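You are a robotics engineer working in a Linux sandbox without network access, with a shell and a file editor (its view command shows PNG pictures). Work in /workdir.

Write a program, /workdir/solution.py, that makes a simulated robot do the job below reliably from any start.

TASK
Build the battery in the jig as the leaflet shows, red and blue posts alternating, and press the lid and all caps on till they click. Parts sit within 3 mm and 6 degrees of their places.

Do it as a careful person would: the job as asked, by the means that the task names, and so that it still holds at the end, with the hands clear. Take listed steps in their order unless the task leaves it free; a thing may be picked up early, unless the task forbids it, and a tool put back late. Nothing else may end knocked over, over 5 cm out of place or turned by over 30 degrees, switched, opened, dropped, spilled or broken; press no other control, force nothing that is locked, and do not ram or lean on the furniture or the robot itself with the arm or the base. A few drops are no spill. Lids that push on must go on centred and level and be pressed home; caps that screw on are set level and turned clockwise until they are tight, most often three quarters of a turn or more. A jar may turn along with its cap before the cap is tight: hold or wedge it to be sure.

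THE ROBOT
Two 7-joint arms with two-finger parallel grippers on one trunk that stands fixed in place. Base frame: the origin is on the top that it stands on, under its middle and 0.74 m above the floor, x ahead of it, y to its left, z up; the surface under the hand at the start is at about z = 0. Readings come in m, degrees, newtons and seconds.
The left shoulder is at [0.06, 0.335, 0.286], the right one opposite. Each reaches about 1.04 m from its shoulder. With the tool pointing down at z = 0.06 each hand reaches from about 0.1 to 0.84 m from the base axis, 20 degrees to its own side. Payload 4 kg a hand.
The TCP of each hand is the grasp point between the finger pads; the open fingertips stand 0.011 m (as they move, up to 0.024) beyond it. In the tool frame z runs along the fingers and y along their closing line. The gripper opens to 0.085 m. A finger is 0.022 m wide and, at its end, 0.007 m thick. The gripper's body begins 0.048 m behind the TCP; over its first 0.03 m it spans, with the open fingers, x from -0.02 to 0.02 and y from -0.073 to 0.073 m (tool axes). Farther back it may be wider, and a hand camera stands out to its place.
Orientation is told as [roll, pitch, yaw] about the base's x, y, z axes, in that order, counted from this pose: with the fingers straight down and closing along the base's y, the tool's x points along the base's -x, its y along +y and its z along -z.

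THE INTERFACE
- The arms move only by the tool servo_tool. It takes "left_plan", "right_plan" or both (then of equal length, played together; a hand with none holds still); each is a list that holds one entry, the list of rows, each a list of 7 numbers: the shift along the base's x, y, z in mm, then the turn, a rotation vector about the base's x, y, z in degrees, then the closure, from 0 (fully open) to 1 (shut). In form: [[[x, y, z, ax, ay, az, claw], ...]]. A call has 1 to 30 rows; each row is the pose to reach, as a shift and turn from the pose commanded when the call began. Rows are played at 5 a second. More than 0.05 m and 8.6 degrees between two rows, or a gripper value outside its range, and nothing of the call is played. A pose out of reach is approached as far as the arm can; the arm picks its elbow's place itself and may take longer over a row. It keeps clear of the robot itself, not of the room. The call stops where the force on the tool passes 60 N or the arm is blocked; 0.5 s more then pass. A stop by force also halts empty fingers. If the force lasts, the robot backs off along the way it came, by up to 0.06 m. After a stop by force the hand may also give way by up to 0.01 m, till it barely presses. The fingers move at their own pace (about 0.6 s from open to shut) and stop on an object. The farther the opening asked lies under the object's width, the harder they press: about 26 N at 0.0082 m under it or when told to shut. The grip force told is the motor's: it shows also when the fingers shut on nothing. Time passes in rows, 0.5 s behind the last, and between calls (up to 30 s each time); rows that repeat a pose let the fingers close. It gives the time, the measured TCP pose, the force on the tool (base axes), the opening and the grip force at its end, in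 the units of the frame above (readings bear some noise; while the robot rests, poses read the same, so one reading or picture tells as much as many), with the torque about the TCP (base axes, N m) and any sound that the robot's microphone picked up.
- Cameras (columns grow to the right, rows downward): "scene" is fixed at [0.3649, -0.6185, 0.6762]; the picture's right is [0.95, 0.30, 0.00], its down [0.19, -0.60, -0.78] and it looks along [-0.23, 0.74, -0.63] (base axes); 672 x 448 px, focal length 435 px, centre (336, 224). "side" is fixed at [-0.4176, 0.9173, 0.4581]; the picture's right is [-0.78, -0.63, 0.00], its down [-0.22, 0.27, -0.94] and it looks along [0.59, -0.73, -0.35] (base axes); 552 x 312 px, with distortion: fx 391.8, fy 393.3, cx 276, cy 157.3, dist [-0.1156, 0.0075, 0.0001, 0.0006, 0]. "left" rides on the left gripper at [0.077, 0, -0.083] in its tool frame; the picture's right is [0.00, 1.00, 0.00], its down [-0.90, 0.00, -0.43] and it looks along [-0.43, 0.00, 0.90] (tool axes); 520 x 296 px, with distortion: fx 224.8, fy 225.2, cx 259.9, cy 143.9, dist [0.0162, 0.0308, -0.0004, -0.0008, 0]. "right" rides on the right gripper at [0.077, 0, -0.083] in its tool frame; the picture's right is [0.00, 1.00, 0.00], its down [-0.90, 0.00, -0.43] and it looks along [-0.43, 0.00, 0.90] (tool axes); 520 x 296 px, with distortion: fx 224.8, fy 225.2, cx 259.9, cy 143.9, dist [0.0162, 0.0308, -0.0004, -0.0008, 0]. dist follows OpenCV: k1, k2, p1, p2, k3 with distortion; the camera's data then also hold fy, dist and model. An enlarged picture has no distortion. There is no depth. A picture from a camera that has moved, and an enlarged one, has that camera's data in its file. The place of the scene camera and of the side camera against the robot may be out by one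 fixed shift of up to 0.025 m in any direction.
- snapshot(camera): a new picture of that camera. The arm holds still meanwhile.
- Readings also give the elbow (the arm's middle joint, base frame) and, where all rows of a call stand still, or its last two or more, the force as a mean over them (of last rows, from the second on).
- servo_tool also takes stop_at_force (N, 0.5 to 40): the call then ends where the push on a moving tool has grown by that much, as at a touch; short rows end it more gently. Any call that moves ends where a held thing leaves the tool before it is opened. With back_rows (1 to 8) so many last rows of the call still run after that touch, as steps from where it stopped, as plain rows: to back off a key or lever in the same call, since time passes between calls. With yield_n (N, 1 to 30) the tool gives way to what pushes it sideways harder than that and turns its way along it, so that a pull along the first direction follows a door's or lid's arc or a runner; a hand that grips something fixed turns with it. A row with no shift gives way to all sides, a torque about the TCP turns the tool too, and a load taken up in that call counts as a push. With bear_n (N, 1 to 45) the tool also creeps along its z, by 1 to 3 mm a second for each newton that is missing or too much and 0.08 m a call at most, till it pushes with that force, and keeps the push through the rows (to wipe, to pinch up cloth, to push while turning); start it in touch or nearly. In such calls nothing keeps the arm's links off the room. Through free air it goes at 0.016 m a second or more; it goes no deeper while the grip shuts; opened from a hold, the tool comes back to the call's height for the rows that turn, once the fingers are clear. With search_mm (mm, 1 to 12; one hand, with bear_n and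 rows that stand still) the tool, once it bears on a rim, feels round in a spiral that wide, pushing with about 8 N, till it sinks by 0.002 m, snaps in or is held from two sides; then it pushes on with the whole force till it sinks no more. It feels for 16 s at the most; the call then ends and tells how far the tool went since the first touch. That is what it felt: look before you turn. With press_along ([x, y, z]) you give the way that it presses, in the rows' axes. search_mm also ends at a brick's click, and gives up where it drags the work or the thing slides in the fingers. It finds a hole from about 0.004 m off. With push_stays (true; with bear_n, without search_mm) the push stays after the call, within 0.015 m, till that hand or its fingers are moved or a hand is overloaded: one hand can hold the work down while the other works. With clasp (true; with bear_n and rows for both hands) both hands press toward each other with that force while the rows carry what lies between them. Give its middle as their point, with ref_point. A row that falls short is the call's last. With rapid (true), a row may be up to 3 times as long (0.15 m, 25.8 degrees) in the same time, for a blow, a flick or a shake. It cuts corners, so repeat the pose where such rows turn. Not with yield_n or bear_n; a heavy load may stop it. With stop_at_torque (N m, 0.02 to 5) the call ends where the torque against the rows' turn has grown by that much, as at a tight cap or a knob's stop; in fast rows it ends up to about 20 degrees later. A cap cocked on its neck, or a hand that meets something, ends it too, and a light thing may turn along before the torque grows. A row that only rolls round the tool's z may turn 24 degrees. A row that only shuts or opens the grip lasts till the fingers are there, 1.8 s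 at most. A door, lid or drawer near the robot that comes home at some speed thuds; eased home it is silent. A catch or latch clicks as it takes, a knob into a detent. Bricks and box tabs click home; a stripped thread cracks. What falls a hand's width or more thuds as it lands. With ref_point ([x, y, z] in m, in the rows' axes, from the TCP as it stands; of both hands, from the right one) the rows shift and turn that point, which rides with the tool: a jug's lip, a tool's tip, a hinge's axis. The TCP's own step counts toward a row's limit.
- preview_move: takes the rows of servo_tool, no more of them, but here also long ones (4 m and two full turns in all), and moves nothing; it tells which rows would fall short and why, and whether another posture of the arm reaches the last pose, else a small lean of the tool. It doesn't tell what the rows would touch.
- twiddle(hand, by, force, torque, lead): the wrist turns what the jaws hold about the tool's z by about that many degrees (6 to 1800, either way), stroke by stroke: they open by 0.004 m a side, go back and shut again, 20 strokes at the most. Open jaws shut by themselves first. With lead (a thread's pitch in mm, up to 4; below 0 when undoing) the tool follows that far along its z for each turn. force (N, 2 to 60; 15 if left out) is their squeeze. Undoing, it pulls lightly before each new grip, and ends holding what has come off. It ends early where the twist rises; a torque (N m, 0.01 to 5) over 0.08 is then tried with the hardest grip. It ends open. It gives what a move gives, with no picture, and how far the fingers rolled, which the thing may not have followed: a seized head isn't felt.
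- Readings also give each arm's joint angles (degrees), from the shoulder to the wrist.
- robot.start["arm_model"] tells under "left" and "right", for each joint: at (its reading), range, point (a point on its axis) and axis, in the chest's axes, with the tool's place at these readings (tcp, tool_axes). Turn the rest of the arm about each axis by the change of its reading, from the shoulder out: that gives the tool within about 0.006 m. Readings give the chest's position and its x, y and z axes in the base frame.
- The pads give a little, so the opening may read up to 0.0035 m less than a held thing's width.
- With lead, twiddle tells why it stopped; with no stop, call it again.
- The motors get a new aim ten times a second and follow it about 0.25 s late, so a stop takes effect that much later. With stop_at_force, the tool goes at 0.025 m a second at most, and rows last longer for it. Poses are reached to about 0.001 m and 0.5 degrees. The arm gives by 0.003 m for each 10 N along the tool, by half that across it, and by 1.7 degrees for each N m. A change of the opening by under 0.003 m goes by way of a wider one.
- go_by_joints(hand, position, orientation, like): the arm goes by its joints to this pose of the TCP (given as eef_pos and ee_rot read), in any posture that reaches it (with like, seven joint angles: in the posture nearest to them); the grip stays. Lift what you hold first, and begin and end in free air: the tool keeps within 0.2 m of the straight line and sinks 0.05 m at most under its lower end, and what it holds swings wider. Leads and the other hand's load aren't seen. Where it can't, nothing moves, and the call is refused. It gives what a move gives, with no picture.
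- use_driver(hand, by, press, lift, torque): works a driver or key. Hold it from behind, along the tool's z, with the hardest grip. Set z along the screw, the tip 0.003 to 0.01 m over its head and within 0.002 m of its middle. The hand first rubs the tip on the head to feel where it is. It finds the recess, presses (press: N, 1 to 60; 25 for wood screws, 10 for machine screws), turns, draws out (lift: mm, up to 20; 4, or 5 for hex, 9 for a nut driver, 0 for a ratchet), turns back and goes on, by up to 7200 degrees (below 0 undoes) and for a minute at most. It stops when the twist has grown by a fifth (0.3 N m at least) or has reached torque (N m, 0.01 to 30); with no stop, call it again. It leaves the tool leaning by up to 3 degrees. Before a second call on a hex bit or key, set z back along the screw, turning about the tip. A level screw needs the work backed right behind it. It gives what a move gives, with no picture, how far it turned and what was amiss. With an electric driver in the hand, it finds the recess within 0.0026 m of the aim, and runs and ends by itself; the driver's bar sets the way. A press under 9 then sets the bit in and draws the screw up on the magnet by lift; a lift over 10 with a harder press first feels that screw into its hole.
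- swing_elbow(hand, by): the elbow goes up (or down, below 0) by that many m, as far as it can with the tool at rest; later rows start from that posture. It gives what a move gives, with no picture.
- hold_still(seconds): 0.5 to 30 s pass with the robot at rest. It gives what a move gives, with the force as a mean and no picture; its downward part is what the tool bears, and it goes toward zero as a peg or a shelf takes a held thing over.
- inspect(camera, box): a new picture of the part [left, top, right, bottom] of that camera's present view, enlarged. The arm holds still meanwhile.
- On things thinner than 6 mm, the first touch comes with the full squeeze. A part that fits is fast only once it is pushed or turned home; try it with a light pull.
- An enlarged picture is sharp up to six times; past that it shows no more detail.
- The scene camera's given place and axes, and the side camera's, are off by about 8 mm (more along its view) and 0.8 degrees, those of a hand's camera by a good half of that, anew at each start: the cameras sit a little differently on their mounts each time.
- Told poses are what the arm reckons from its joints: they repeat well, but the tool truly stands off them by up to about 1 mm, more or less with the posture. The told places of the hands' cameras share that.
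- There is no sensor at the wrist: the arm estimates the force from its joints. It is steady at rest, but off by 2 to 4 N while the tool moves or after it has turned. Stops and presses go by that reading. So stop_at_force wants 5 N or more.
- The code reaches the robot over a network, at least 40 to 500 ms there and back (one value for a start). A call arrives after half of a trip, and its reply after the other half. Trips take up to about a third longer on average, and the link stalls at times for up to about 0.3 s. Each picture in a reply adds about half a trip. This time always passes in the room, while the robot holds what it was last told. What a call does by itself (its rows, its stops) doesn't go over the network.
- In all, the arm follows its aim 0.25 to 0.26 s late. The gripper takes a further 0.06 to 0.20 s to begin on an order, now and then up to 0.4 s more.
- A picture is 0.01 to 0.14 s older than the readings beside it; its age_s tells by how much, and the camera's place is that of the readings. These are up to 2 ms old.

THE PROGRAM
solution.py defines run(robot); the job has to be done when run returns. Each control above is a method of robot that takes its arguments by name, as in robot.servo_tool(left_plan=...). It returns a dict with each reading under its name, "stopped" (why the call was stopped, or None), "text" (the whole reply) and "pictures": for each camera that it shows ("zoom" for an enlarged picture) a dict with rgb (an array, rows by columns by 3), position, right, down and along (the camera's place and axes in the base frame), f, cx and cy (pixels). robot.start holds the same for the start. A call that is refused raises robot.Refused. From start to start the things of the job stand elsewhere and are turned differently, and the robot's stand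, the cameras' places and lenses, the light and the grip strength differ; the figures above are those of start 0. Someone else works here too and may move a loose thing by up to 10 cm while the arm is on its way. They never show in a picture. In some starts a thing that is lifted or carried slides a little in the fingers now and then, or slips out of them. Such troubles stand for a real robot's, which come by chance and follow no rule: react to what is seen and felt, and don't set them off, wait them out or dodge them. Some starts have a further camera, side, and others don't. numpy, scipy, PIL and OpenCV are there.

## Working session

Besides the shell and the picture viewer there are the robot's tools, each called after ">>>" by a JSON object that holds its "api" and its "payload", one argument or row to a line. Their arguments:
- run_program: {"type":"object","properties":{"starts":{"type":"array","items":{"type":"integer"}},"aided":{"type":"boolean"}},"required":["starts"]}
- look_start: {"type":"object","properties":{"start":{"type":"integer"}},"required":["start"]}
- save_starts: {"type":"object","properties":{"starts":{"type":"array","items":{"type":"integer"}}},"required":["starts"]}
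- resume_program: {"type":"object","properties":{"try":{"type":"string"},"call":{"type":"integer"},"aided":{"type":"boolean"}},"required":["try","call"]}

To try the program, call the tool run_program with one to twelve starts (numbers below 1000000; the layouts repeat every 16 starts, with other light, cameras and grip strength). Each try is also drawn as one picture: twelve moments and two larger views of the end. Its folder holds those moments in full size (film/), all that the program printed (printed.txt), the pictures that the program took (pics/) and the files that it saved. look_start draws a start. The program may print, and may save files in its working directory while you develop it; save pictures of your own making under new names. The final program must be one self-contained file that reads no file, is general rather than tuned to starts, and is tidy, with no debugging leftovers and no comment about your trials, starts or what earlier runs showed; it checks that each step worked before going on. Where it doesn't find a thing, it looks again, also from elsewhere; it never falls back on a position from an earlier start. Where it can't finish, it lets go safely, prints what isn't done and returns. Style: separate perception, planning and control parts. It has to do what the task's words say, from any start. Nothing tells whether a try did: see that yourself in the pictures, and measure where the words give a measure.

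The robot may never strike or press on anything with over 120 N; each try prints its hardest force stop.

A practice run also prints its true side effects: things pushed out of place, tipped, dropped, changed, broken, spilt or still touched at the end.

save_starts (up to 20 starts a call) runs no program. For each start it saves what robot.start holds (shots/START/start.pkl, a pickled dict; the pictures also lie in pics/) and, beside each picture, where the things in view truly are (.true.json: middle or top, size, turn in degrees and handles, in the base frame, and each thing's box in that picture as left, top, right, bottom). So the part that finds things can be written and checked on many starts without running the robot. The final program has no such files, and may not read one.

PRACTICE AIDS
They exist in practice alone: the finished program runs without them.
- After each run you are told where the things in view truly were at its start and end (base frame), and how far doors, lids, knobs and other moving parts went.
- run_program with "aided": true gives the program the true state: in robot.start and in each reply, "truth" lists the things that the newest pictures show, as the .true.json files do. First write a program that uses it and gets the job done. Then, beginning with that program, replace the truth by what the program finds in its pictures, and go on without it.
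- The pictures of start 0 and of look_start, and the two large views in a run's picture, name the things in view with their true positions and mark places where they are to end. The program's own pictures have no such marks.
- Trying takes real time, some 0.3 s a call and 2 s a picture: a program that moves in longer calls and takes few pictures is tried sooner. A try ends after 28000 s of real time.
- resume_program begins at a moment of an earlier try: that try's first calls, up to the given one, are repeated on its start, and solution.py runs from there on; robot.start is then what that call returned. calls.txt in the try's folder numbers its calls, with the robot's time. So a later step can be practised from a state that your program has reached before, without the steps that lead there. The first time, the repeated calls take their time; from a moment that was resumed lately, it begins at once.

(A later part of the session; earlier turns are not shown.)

```bash
cd /workdir && ls && wc -l src/*.py && cat src/a_geometry.py src/b_models.py
```

```text
build.py
dev
pics
runs
shots
solution.py
src
start0
  284 src/a_geometry.py
  295 src/b_models.py
  467 src/c_perception.py
  365 src/d_planning.py
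  261 src/e_control.py
  383 src/f_job.py
 2055 total
"""Builds the battery of the leaflet: plate groups, cell links, lid, vent caps and terminal caps.

The file has six parts: geometry, the models of the things, perception, planning, control and the job.
Lengths are in metres, angles in degrees, and poses are 4 x 4 matrices in the base frame.
"""
import contextlib
import copy
import functools
import itertools
from dataclasses import dataclass, field

import cv2
import numpy as np
from scipy.fft import fft2, ifft2
from scipy.linalg import block_diag
from scipy.sparse.csgraph import dijkstra
from scipy.spatial import ConvexHull
from scipy.spatial.transform import Rotation

# ======================================================================================================
# Geometry
# ======================================================================================================

MM = 1e-3
UP = np.array([0.0, 0.0, 1.0])
NOTHING = np.zeros((0, 5, 4))
CORNERS = np.array(list(itertools.product((-1.0, 1.0), repeat=3)))


def norm(v):
    return np.linalg.norm(v, axis=-1)


def unit(v):
    v = np.asarray(v, float)
    return v / np.maximum(norm(v), 1e-12)[..., None]


def wrap(degrees):
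    return (degrees + 180.0) % 360.0 - 180.0


def frame(position=(0, 0, 0), rotation=None):
    position = np.asarray(position, float)
    rotation = np.eye(3) if rotation is None else np.asarray(rotation, float)
    pose = np.zeros(np.broadcast_shapes(position.shape[:-1], rotation.shape[:-2]) + (4, 4))
    pose[..., :3, :3], pose[..., :3, 3], pose[..., 3, 3] = rotation, position, 1.0
    return pose


def shift(x=0.0, y=0.0, z=0.0):
    return frame(np.stack(np.broadcast_arrays(x, y, z), -1))


def turn(axis, degrees):
    """The pose, or poses, turned about 'x', 'y' or 'z'."""
    angle = np.radians(np.asarray(degrees, float))
    i, j = {'x': (1, 2), 'y': (2, 0), 'z': (0, 1)}[axis]
    pose = np.tile(np.eye(4), angle.shape + (1, 1))
    pose[..., i, i] = pose[..., j, j] = np.cos(angle)
    pose[..., j, i] = np.sin(angle)
    pose[..., i, j] = -pose[..., j, i]
    return pose


def inverse(pose):
    back = np.swapaxes(pose[..., :3, :3], -1, -2)
    return frame(-(back @ pose[..., :3, 3:])[..., 0], back)


def apply(pose, points):
    return np.asarray(points, float) @ pose[:3, :3].T + pose[:3, 3]


def motion(step):
    """The pose for a shift and a rotation vector in radians."""
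    return frame(step[:3], cv2.Rodrigues(np.array(step[3:6], float))[0])


def step_of(pose):
    return np.r_[pose[:3, 3], Rotation.from_matrix(pose[:3, :3]).as_rotvec()]


def moved(pose, by):
    return frame(by) @ pose


def angle_between(a, b):
    return np.degrees(np.arccos(np.clip((unit(a) * unit(b)).sum(-1), -1, 1)))


def turn_between(a, b):
    trace = (a[..., :3, :3] * b[..., :3, :3]).sum((-1, -2))
    return np.degrees(np.arccos(np.clip((trace - 1) / 2, -1, 1)))


def distance(a, b):
    return norm(a[..., :3, 3] - b[..., :3, 3])


def heading(pose):
    return np.degrees(np.arctan2(pose[1, 0], pose[0, 0]))


def level(position, yaw):
    return moved(turn('z', yaw), position)


def pointing(z, towards_x):
    """Rotations whose z is given and whose x is nearest to the other vector."""
    z = unit(z)
    y = unit(np.cross(z, towards_x))
    return np.stack(np.broadcast_arrays(np.cross(y, z), y, z), -1)


def without_spin(pose, other):
    """The pose turned about its z to be nearest to the other one."""
    return frame(pose[:3, 3], pointing(pose[:3, 2], other[:3, 0]))


def between(a, b, shares):
    """Poses on the straight way from a to b."""
    shares = np.asarray(shares, float)[:, None]
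    whole = Rotation.from_matrix(b[:3, :3] @ a[:3, :3].T).as_rotvec()
    return frame(a[:3, 3] + shares * (b[:3, 3] - a[:3, 3]),
                 Rotation.from_rotvec(shares * whole).as_matrix() @ a[:3, :3])


def box(x, y, z, skin=0.0):
    """A box with a rounded skin, from its extents in mm: its pose, then a row of half sizes and the skin."""
    ends = np.stack(np.broadcast_arrays(*x, *y, *z, -skin, skin), -1) * MM
    low, high = ends[..., 0::2], ends[..., 1::2]
    return np.concatenate([frame((low + high)[..., :3] / 2), np.abs(high - low)[..., None, :] / 2], -2)


def rod(a, b, radius):
    """The box that is a round rod from a to b."""
    way = np.asarray(b, float) - a
    sizes = np.stack(np.broadcast_arrays(0.0, 0.0, norm(way) / 2, radius), -1)
    pose = frame(a + way / 2, pointing(way, np.eye(3)[np.abs(way).argmin(-1)]))
    return np.concatenate([pose, sizes[..., None, :]], -2)


def together(*boxes):
    return np.stack(np.broadcast_arrays(*boxes), -3)


def placed(pose, boxes):
    poses = pose[..., None, :, :] @ boxes[..., :4, :]
    return np.concatenate([poses, np.broadcast_to(boxes[..., 4:, :], poses.shape[:-2] + (1, 4))], -2)


def bounds(boxes):
    reach = (np.abs(boxes[..., :3, :3]) * boxes[..., 4:, :3]).sum(-1) + boxes[..., 4, 3:]
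    return boxes[..., :3, 3] - reach, boxes[..., :3, 3] + reach


def box_gaps(a, b):
    """The distances between pairs of boxes, by separating axes; below zero they overlap."""
    relative = inverse(b[:, :4]) @ a[:, :4]
    axes, middle = relative[:, :3, :3], relative[:, None, :3, 3]
    rows, half_a, half_b = np.swapaxes(axes, 1, 2), a[:, 4:, :3], b[:, 4:, :3]
    on_a = middle
    for _ in range(4):
        on_b = np.clip(on_a, -half_b, half_b)
        on_a = middle + np.clip((on_b - middle) @ axes, -half_a, half_a) @ rows
    crossed = [rows @ np.cross(np.eye(3), axis) for axis in np.eye(3)]
    tried = np.concatenate([np.broadcast_to(np.eye(3), rows.shape), rows, *crossed, on_a - on_b], 1) + 1e-9
    apart = np.abs(np.einsum('pkj,pj->pk', tried, middle[:, 0]))
    apart -= np.einsum('pkj,pj->pk', np.abs(tried), half_b[:, 0])
    apart -= np.einsum('pkj,pj->pk', np.abs(tried @ axes), half_a[:, 0])
    return (apart / np.sqrt(np.einsum('pkj,pkj->pk', tried, tried))).max(1) - a[:, 4, 3] - b[:, 4, 3]


def gaps(movers, still, far):
    """For each set of moving boxes the least distance to the still ones, counted up to far."""
    least = np.full(len(movers), far)
    if len(movers) and len(still):
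        (low, high), (still_low, still_high) = bounds(movers), bounds(still)
        near = True
        for axis in range(3):
            near &= low[..., axis, None] - far < still_high[:, axis]
            near &= high[..., axis, None] + far > still_low[:, axis]
        pairs = np.argwhere(near)
        for first in range(0, len(pairs), 4000):
            n, k, m = pairs[first:first + 4000].T
            np.minimum.at(least, n, box_gaps(movers[n, k], still[m]))
    return least


def blocked(points, eyes, boxes, grow=0.0):
    """For each box and each point, whether the box lies between the point and its eye."""
    way = eyes - np.atleast_2d(points)
    start = (points + 2 * MM * unit(way) - boxes[:, None, :3, 3]) @ boxes[:, :3, :3]
    way = way @ boxes[:, :3, :3] + 1e-12
    half = boxes[:, 4:, :3] + boxes[:, 4:, 3:] + grow
    a, b = (-half - start) / way, (half - start) / way
    enter, leave = np.minimum(a, b).max(-1), np.maximum(a, b).min(-1)
    return (enter < leave) & (leave > 0) & (enter < 1)


class Solid:
    """A convex piece of a thing, with sample points along its edges."""

    def __init__(self, vertices, tint=None, spacing=1.5 * MM, creases=True):
        hull = ConvexHull(vertices)
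        self.vertices, self.tint = np.asarray(vertices)[hull.vertices], tint
        self.planes = np.unique(hull.equations.round(7), axis=0)
        rows = []
        for face, neighbours in enumerate(hull.neighbors):
            for k, other in enumerate(neighbours):
                first, second = hull.equations[face, :3], hull.equations[other, :3]
                if other < face or first @ second > 0.99999 or spacing is None:
                    continue
                a, b = hull.points[np.delete(hull.simplices[face], k)]
                count = max(1, round(norm(b - a) / spacing))
                sharp = creases and first @ second < 0.75
                rows += [np.r_[a + (b - a) * (i + 0.5) / count, unit(b - a), first, second, sharp]
                         for i in range(count)]
        self.samples = np.array(rows).reshape(-1, 13)

    def crossing(self, points, eye):
        """Where the lines from the points (at 0) to the eye (at 1) enter and leave the solid."""
        normals = self.planes[:, :3].T
        room = -self.planes[:, 3] - points @ normals
        rate = (eye - points) @ normals
        at = room / np.where(np.abs(rate) < 1e-12, 1e-12, rate)
        return np.where(rate <= -1e-12, at, -np.inf).max(1), np.where(rate > -1e-12, at, np.inf).min(1)


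def block(x, y, z, bevel=0.0, pose=np.eye(4), **looks):
    """A cuboid from its extents in mm."""
    corners = np.array(list(itertools.product(sorted(x), sorted(y), sorted(z))))
    cut = np.vstack([corners - bevel * CORNERS * (1 - axis) for axis in np.eye(3)])
    return Solid(apply(pose, np.unique(cut, axis=0) * MM), **looks)


def lathe(profile, x=0.0, y=0.0, sides=32, **looks):
    """A turned piece from its (radius, height) pairs in mm."""
    angles = np.arange(sides) * 2 * np.pi / sides
    swell = 2 / (1 + np.cos(np.pi / sides))
    return Solid(np.array([(x + swell * r * np.cos(a), y + swell * r * np.sin(a), z)
                           for r, z in profile for a in angles]) * MM, **looks)


def rim(x, y, z, radius, facing=1.0, count=24):
    """Edge samples round the mouth of a hole (mm) in a level face."""
    angles = np.arange(count) * 2 * np.pi / count
    c, s, zero = np.cos(angles), np.sin(angles), np.zeros(count)
    normal = np.c_[zero, zero, zero + facing]
    return np.c_[np.c_[x + radius * c, y + radius * s, z + zero] * MM, -s, c, zero, normal, normal, zero + 1]


class Shape:
    """How a thing looks: convex solids and the rims of its holes."""

    def __init__(self, solids, rims=()):
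        self.solids = solids
        pieces = [solid.samples for solid in solids] + list(rims)
        self.samples = np.vstack(pieces)
        self.owner = np.repeat(np.arange(len(pieces)), [len(piece) for piece in pieces])
        self.tints = np.array([solid.tint or '' for solid in solids] + [''] * len(rims))
        self.vertices = np.vstack([solid.vertices for solid in solids])
        self.middle = (self.vertices.min(0) + self.vertices.max(0)) / 2
        self.radius = norm(self.vertices - self.middle).max()

    def edges(self, eye):
        """Edge points seen from the eye, their outward directions, and the colour that ends at each."""
        s = self.samples
        sight = unit(eye - s[:, :3])
        first, second = (s[:, 6:9] * sight).sum(1), (s[:, 9:12] * sight).sum(1)
        outline = first * second < 0
        shown = outline | ((np.minimum(first, second) > 0.12) & (s[:, 12] > 0))
        s, sight, owner, outline = s[shown], sight[shown], self.owner[shown], outline[shown]
        outward = unit(np.cross(s[:, 3:6], sight))
        outward *= np.where((outward * (s[:, 6:9] + s[:, 9:12])).sum(1) < 0, -1, 1)[:, None]
        tints, seen = np.where(outline, self.tints[owner], ''), np.ones(len(s), bool)
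        beside = s[:, :3] + 0.1 * MM * outward + 0.5 * MM * sight
        for k, solid in enumerate(self.solids):
            enter, leave = solid.crossing(beside, eye)
            met = (enter < leave) & (owner != k)
            seen &= ~(met & (leave > 0))
            tints[met & (tints == solid.tint)] = ''
        return s[seen, :3], outward[seen], tints[seen]
# ======================================================================================================
# Models of the robot and of the things (sizes in mm)
# ======================================================================================================

OPEN = 0.085
COLUMN = together(rod(np.array([0, 0, -0.05]), [0, 0, 0.22], 0.05), rod(np.array([0, 0, 0.27]), [0, 0, 0.29], 0.06),
                  box((-80, 0), (-35, 35), (0, 75), 4))
MAST = together(rod(np.array([0, 0, -0.05]), [0, 0, 0.022], 0.051), box((-31, 31), (-31, 31), (0, 95), 5),
                box((-100, 77), (-28, 28), (96, 109), 4), rod(np.array([0, 0, 0.1]), [-0.2, 0, 0.7], 0.026))


def fingertip(width):
    """How far the fingertips stand beyond the TCP at this opening."""
    return (np.sqrt(57.05 ** 2 - (width / MM / 2 - 5.1) ** 2) - 32.7) * MM


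def hand_boxes(width, spare):
    """The hand in the tool's frame, with fingers anywhere from this width to that much more on each side."""
    tip, inner = fingertip(width) / MM, width / MM / 2
    outer = inner + spare / MM
    knuckle = outer + 31
    linkage = np.maximum(knuckle, 69)
    fingers = [piece for s in (-1, 1) for piece in (
        box((-11, 11), (s * inner, s * (outer + 7.5)), (tip - 38, tip), 0.6),
        box((-11, 11), (s * inner, s * (outer + 13.5)), (tip - 42, tip - 6.5), 0.8),
        box((-18, 18), (s * inner, s * knuckle), (-90, tip - 42), 2))]
    return together(
        *fingers,
        box((-20, 20), (-(knuckle + linkage) / 2, (knuckle + linkage) / 2), (-90, tip - 56), 2),
        box((-20, 20), (-linkage, linkage), (-102, tip - 74), 3),
        box((-55, -35), (-17, 17), (-124, -82), 3),
        box((36, 100), (-14, 14), (-122, -79), 4),
        box((36, 73), (-42, 42), (-160, -138), 8),
        rod(np.array([0, 0, -0.25]), [0, 0, -0.118], 0.04),
        rod(np.array([0, 0, -0.31]), [0, 0, -0.26], 0.048))


def pads(width):
    """How the fingers look to the hand's camera."""
    tip, inner = fingertip(width) / MM, width / MM / 2
    side = [(10.8, tip - 37)] + [(6.6 + 4.2 * np.cos(a), tip - 4.2 + 4.2 * np.sin(a)) for a in np.arange(7) * np.pi / 12]
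    pad = np.array([(s * x, inner + y, z) for x, z in side for s in (-1, 1) for y in (-0.1, 6.7)]) * MM
    return Shape([solid for s in (-1, 1) for solid in (
        Solid(pad * [1, s, 1], tint='black', creases=False, spacing=MM),
        block((-9, 9), (s * (inner + 2), s * (inner + 14)), (tip - 60, tip - 6), tint='black', spacing=None))])


OPEN_HAND = hand_boxes(OPEN, 0.0)
FINGERS = OPEN_HAND[:6]


@dataclass
class Pinch:
    """Where pads can hold a part: the frame's y is the closing line, the patch its half size in x and z (mm)."""

    pose: np.ndarray
    width: float
    patch: tuple
    cost: float = 0.0


@dataclass(eq=False)
class Kind:
    """A sort of thing.

    Marks are its coloured spots, spins its symmetries and rests its poses on the bench. It is free of its seat
    when lifted by the rise, and clicks home under the press (N), if it has one.
    """

    name: str
    shape: Shape
    boxes: np.ndarray = None
    count: int = 1
    marks: dict = field(default_factory=dict)
    pinches: list = field(default_factory=list)
    spins: np.ndarray = field(default_factory=lambda: turn('z', [0]))
    rests: list = field(default_factory=list)
    rise: float = 0.0
    press: float = 0.0

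    def __post_init__(self):
        if self.boxes is None:
            self.boxes = together(*[box(*np.c_[solid.vertices.min(0), solid.vertices.max(0)] / MM)
                                    for solid in self.shape.solids])
        self.rests = [moved(rest, -self.lowest(rest) * UP) for rest in self.rests]

    def lowest(self, pose):
        return apply(pose, self.shape.vertices)[:, 2].min()

    @property
    def round(self):
        return len(self.spins) > 4


# In the case's frame the label faces -x and cell 1, at the red mark, lies towards +y.
CELL_Y = (2.5 - np.arange(6)) * 24.6
POST_X = 22.25
RACK_FLOOR, CELL_FLOOR = 6.0, 12.0
COLLAR_TOP = 73.0
LINK_SEAT, LID_SEAT = CELL_FLOOR + COLLAR_TOP + 5, 77.3
VENT_X, STRIP_TOP = 6.0, 38.8
TERMINAL_X, TERMINAL_SEAT = -30.0, 28.8
TERMINAL_Y = {'red': 61.5, 'blue': -61.5}
COARSE, FINE = {'spacing': 3 * MM}, {'spacing': 1.2 * MM}
ALL_ROUND = turn('z', np.arange(0, 360, 15))
FLIPS = np.array([np.eye(4), turn('x', 180), turn('y', 180), turn('z', 180)])

JIG = together(box((-70.5, 70.5), (-102.5, 102.5), (0, 8)),
               *[box((s * 43.4, s * 56), (-60, 60), (0, 25.5)) for s in (-1, 1)],
               *[box((-30, 30), (s * 75.1, s * 87.7), (0, 25.5)) for s in (-1, 1)])

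CASE = Kind(
    'case', Shape([block((-43.4, 43.4), (-75.1, 75.1), (8, 82), tint='green', creases=False, **COARSE)]),
    together(*[box((s * 40.8, s * 43.4), (-75.1, 75.1), (8, 82)) for s in (-1, 1)],
             *[box((-43.4, 43.4), (s * 72.5, s * 75.1), (8, 82)) for s in (-1, 1)],
             *[box((-41, 41), (y + 11, y + 13.6), (8, 80)) for y in CELL_Y[1:]], *JIG),
    marks={'red': (-43.4, 60.5, 62), 'blue': (-43.4, -60.5, 62)})

RACK_SLOT = Kind('rack', Shape([block((-58.5, 58.5), (-30, 30), (0, RACK_FLOOR), **COARSE)]
                               + [block((-38, 38), (s * 10.5, s * 15.5), (6, 16), **COARSE) for s in (-1, 1)]))

LINK_TRAY = Kind('link tray', Shape([block((-124.3, 124.3), (-33.7, 33.7), (0, 6), **COARSE)] + [
    block((-111.7, 111.7), (s * 15.6, s * 21.6), (6, 13.8), **COARSE) for s in (-1, 1)]))

CAP_TRAY = Kind('cap tray', Shape(
    [block((-53, 53), (-97.6, 97.6), (0, 6), **COARSE), block((-40.1, 40.1), (-38.6, 85.9), (6, 17), **COARSE),
     block((-40, 40), (-86.5, -55.8), (6, 16.8), **COARSE)],
    [rim(x, y, 17, 6.3, count=12) for x in (-27.6, 27.6) for y in (-24.5, 23.7, 71.9)]))

SLOPE = turn('y', -60)
LEAFLET = Kind(
    'leaflet',
    Shape([block((1, 310), (-210, 210), (-1, 0), pose=SLOPE, spacing=12 * MM),
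           block((18, 86), (-157.5, -43.5), (0, 0.1), pose=SLOPE, tint='black', creases=False)]),
    np.concatenate([placed(SLOPE, together(box((0, 310), (-210, 210), (-6, 0), 3))),
                    placed(shift(0.19) @ turn('y', -100), together(box((0, 250), (-210, 210), (0, 30), 5)))]),
    marks={'red': (15, -55.5, 26), 'blue': (15, -145, 26)}, rests=[np.eye(4)])

GROUP = Kind(
    'plate group',
    Shape([block((-39, 39), (-9.85, 9.85), (0, 62.5), **COARSE)] + [
        solid for x, tint in ((-POST_X, 'red'), (POST_X, 'blue')) for solid in (
            block((x - 12.15, x + 12.15), (-10.1, 10.1), (63.7, 68.9), bevel=1, tint=tint),
            lathe([(6.55, 68.9), (6.55, COLLAR_TOP)], x, sides=20, tint=tint, creases=False),
            lathe([(4.05, COLLAR_TOP), (4.05, 84.7), (2.55, 87)], x, sides=20, creases=False))]),
    count=6, marks={'red': (-POST_X, 0, 69), 'blue': (POST_X, 0, 69)},
    pinches=[Pinch(level([0, 0, 79.5 * MM], 90), 52.6 * MM, (1, 5.2)),
             Pinch(shift(z=50 * MM), 20.2 * MM, (11, 12), 1), Pinch(level([0, 0, 40 * MM], 90), 78 * MM, (8, 12), 6)],
    rests=[np.eye(4), turn('x', 90), turn('x', -90)], rise=0.076)

LINK = Kind(
    'cell link',
    Shape([block((-20.5, 20.5), (-7.75, 7.75), (-5, 5), tint='yellow', **FINE)],
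          [rim(x, 0, 5 * side, 5.37, side) for x in (-12.3, 12.3) for side in (-1, 1)]),
    count=5, marks={'yellow': (0, 0, 0)},
    pinches=[*[Pinch(shift(x * MM), 15.5 * MM, (9, 5), abs(x) / 5) for x in (0, -11, 11)],
             Pinch(turn('x', 90), 10 * MM, (7, 7.5), 1), Pinch(turn('z', 90), 41 * MM, (7.5, 5), 3)],
    spins=FLIPS, rests=[np.eye(4), turn('x', 90)], rise=0.018)

LID = Kind(
    'lid',
    Shape([block((-47.1, 47.1), (-78.7, 78.7), (0, 26.4), **COARSE),
           block((VENT_X - 13.65, VENT_X + 13.65), (-74.3, 74.3), (26.4, STRIP_TOP), **COARSE)] + [
        solid for tint, y in TERMINAL_Y.items() for solid in (
            lathe([(11, 26.4), (11, TERMINAL_SEAT)], TERMINAL_X, y, tint=tint, creases=False),
            lathe([(5, TERMINAL_SEAT), (5, 37.1), (4, 40)], TERMINAL_X, y, sides=20, creases=False))],
        [rim(VENT_X, y, STRIP_TOP, 6.15) for y in CELL_Y]),
    marks={tint: (TERMINAL_X, y, TERMINAL_SEAT) for tint, y in TERMINAL_Y.items()},
    pinches=[Pinch(level(np.array([VENT_X, 0, 33]) * MM, 90), 27.6 * MM, (10, 5.8))],
    rests=[np.eye(4)], rise=0.012, press=32)

VENT_CAP = Kind(
    'vent cap',
    Shape([lathe(profile, tint='yellow', creases=False, **FINE)
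           for profile in ([(4, -11), (5.5, -8.5), (5.5, -1)], [(9, -1), (9, 9.7), (8, 11)])]),
    count=6, marks={'yellow': (0, 0, 2)}, pinches=[Pinch(shift(z=4.5 * MM), 18 * MM, (1.5, 5.2))],
    spins=ALL_ROUND, rests=[np.eye(4), turn('y', 90), turn('y', 180)], rise=0.014, press=22)

TERMINAL_CAP = {tint: Kind(
    f'{tint} terminal cap', Shape([lathe([(9.5, -8.5), (9.5, 4.1), (8, 8.5)], tint=tint, **FINE)]),
    marks={tint: (0, 0, 0)}, pinches=[Pinch(shift(z=-1.5 * MM), 19 * MM, (1.5, 5.5))],
    spins=ALL_ROUND, rests=[np.eye(4), turn('y', 90), turn('y', 180)], rise=0.015, press=22)
    for tint in TERMINAL_Y}

SMALL_PARTS = [LINK, VENT_CAP, *TERMINAL_CAP.values()]
PARTS = [GROUP, LID, *SMALL_PARTS]


@dataclass
class Seat:
    """Where a part belongs, in the frame of the thing that carries it."""

    name: str
    kind: Kind
    base: Kind
    pose: np.ndarray


def leaflet_steps():
    """The seats in the order in which the leaflet fills them."""
    def seat(where, kind, base, position, yaw=0):
        return Seat(f'{kind.name} {where}'.strip(), kind, base, level(np.multiply(position, MM), yaw))

    odd_then_even = (0, 2, 4, 1, 3, 5)
    return [
        *[seat(f'in cell {k + 1}', GROUP, CASE, (0, CELL_Y[k], CELL_FLOOR), 180 * k) for k in odd_then_even],
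        *[seat(f'{k + 1}-{k + 2}', LINK, CASE, (POST_X * (-1) ** k, CELL_Y[k:k + 2].mean(), LINK_SEAT), 90)
          for k in odd_then_even[:-1]],
        seat('', LID, CASE, (0, 0, LID_SEAT)),
        *[seat(f'of cell {k + 1}', VENT_CAP, LID, (VENT_X, y, STRIP_TOP + 1)) for k, y in enumerate(CELL_Y)],
        *[seat('', TERMINAL_CAP[tint], LID, (TERMINAL_X, y, TERMINAL_SEAT + 8.5)) for tint, y in TERMINAL_Y.items()]]


@dataclass(eq=False)
class Thing:
    """A thing where it is believed to be."""

    kind: Kind
    pose: np.ndarray
    fitted: bool = False

    @property
    def middle(self):
        return apply(self.pose, self.kind.shape.middle)

    def boxes(self):
        return placed(self.pose, self.kind.boxes)

    def offset(self, place):
        """How far it is from a place: sideways, upwards and in turn."""
        own = inverse(place) @ self.pose
        turned = angle_between(own[:3, 2], UP) if self.kind.round else turn_between(own, self.kind.spins).min()
        return norm(own[:2, 3]), own[2, 3], turned

    def mark(self, tint):
        return apply(self.pose, np.multiply(self.kind.marks[tint], MM))


class Bench:
    """All that is known to be on the bench, and the haunts: the places where things of the job have been found."""

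    def __init__(self):
        self.things, self.haunts = [], []

    def add(self, kind, pose):
        self.things.append(Thing(kind, pose))
        if kind is not LEAFLET:
            self.haunts.append(pose[:3, 3])
        return self.things[-1]

    def all(self, kind):
        return [thing for thing in self.things if thing.kind is kind]

    def loose(self, *kinds):
        return [thing for thing in self.things if thing.kind in kinds and not thing.fitted]

    def lacks(self, kind):
        return len(self.all(kind)) < kind.count

    def place_of(self, seat):
        return self.all(seat.base)[0].pose @ seat.pose

    def on_battery(self, part):
        x, y, _ = apply(inverse(self.all(CASE)[0].pose), part.middle) / MM
        return abs(x) < 48 and abs(y) < 80

    def in_sight(self, *without):
        """The things, but for those named and those under the lid."""
        covered = (GROUP, LINK) if any(lid.fitted for lid in self.all(LID)) else ()
        return [thing for thing in self.things if thing not in without and thing.kind not in covered]

    def boxes(self, *without):
        return np.concatenate([MAST] + [thing.boxes() for thing in self.in_sight(*without)])

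    def screens(self, thing):
        """The boxes that may hide a thing."""
        return np.concatenate([self.boxes(thing), placed(thing.pose, JIG) if thing.kind is CASE else NOTHING])

    def backdrop(self, kind, *without):
        """The boxes of those pieces of parts that have the colours of a kind."""
        return np.array([piece for part in self.in_sight(*without) if part.kind in PARTS
                         for piece, solid in zip(part.boxes(), part.kind.shape.solids)
                         if solid.tint in kind.marks]).reshape(-1, 5, 4)

    def fence(self):
        """Boxes over whatever else may stand away from the haunts, and for the wall behind the leaflet."""
        if self.lacks(LEAFLET):
            return together(box((250, 900), (-1500, 1500), (0, 300)), box((-500, 900), (-1500, 1500), (0, 120)),
                            box((660, 900), (-1500, 1500), (0, 1500)))
        wall = bounds(self.all(LEAFLET)[0].boxes())[1][:, 0].max() / MM + 20
        x, y, _ = np.transpose(self.haunts) / MM
        strips = np.arange(-1200, 1200, 100)
        begins = np.where(np.abs(y - strips[:, None] - 50) < 270, x + 220, -500).max(1)
        return np.concatenate([box((begins, 900), (strips, strips + 100), (0, 110)),
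                               [box((wall, 1200), (-1500, 1500), (0, 1500))]])
```

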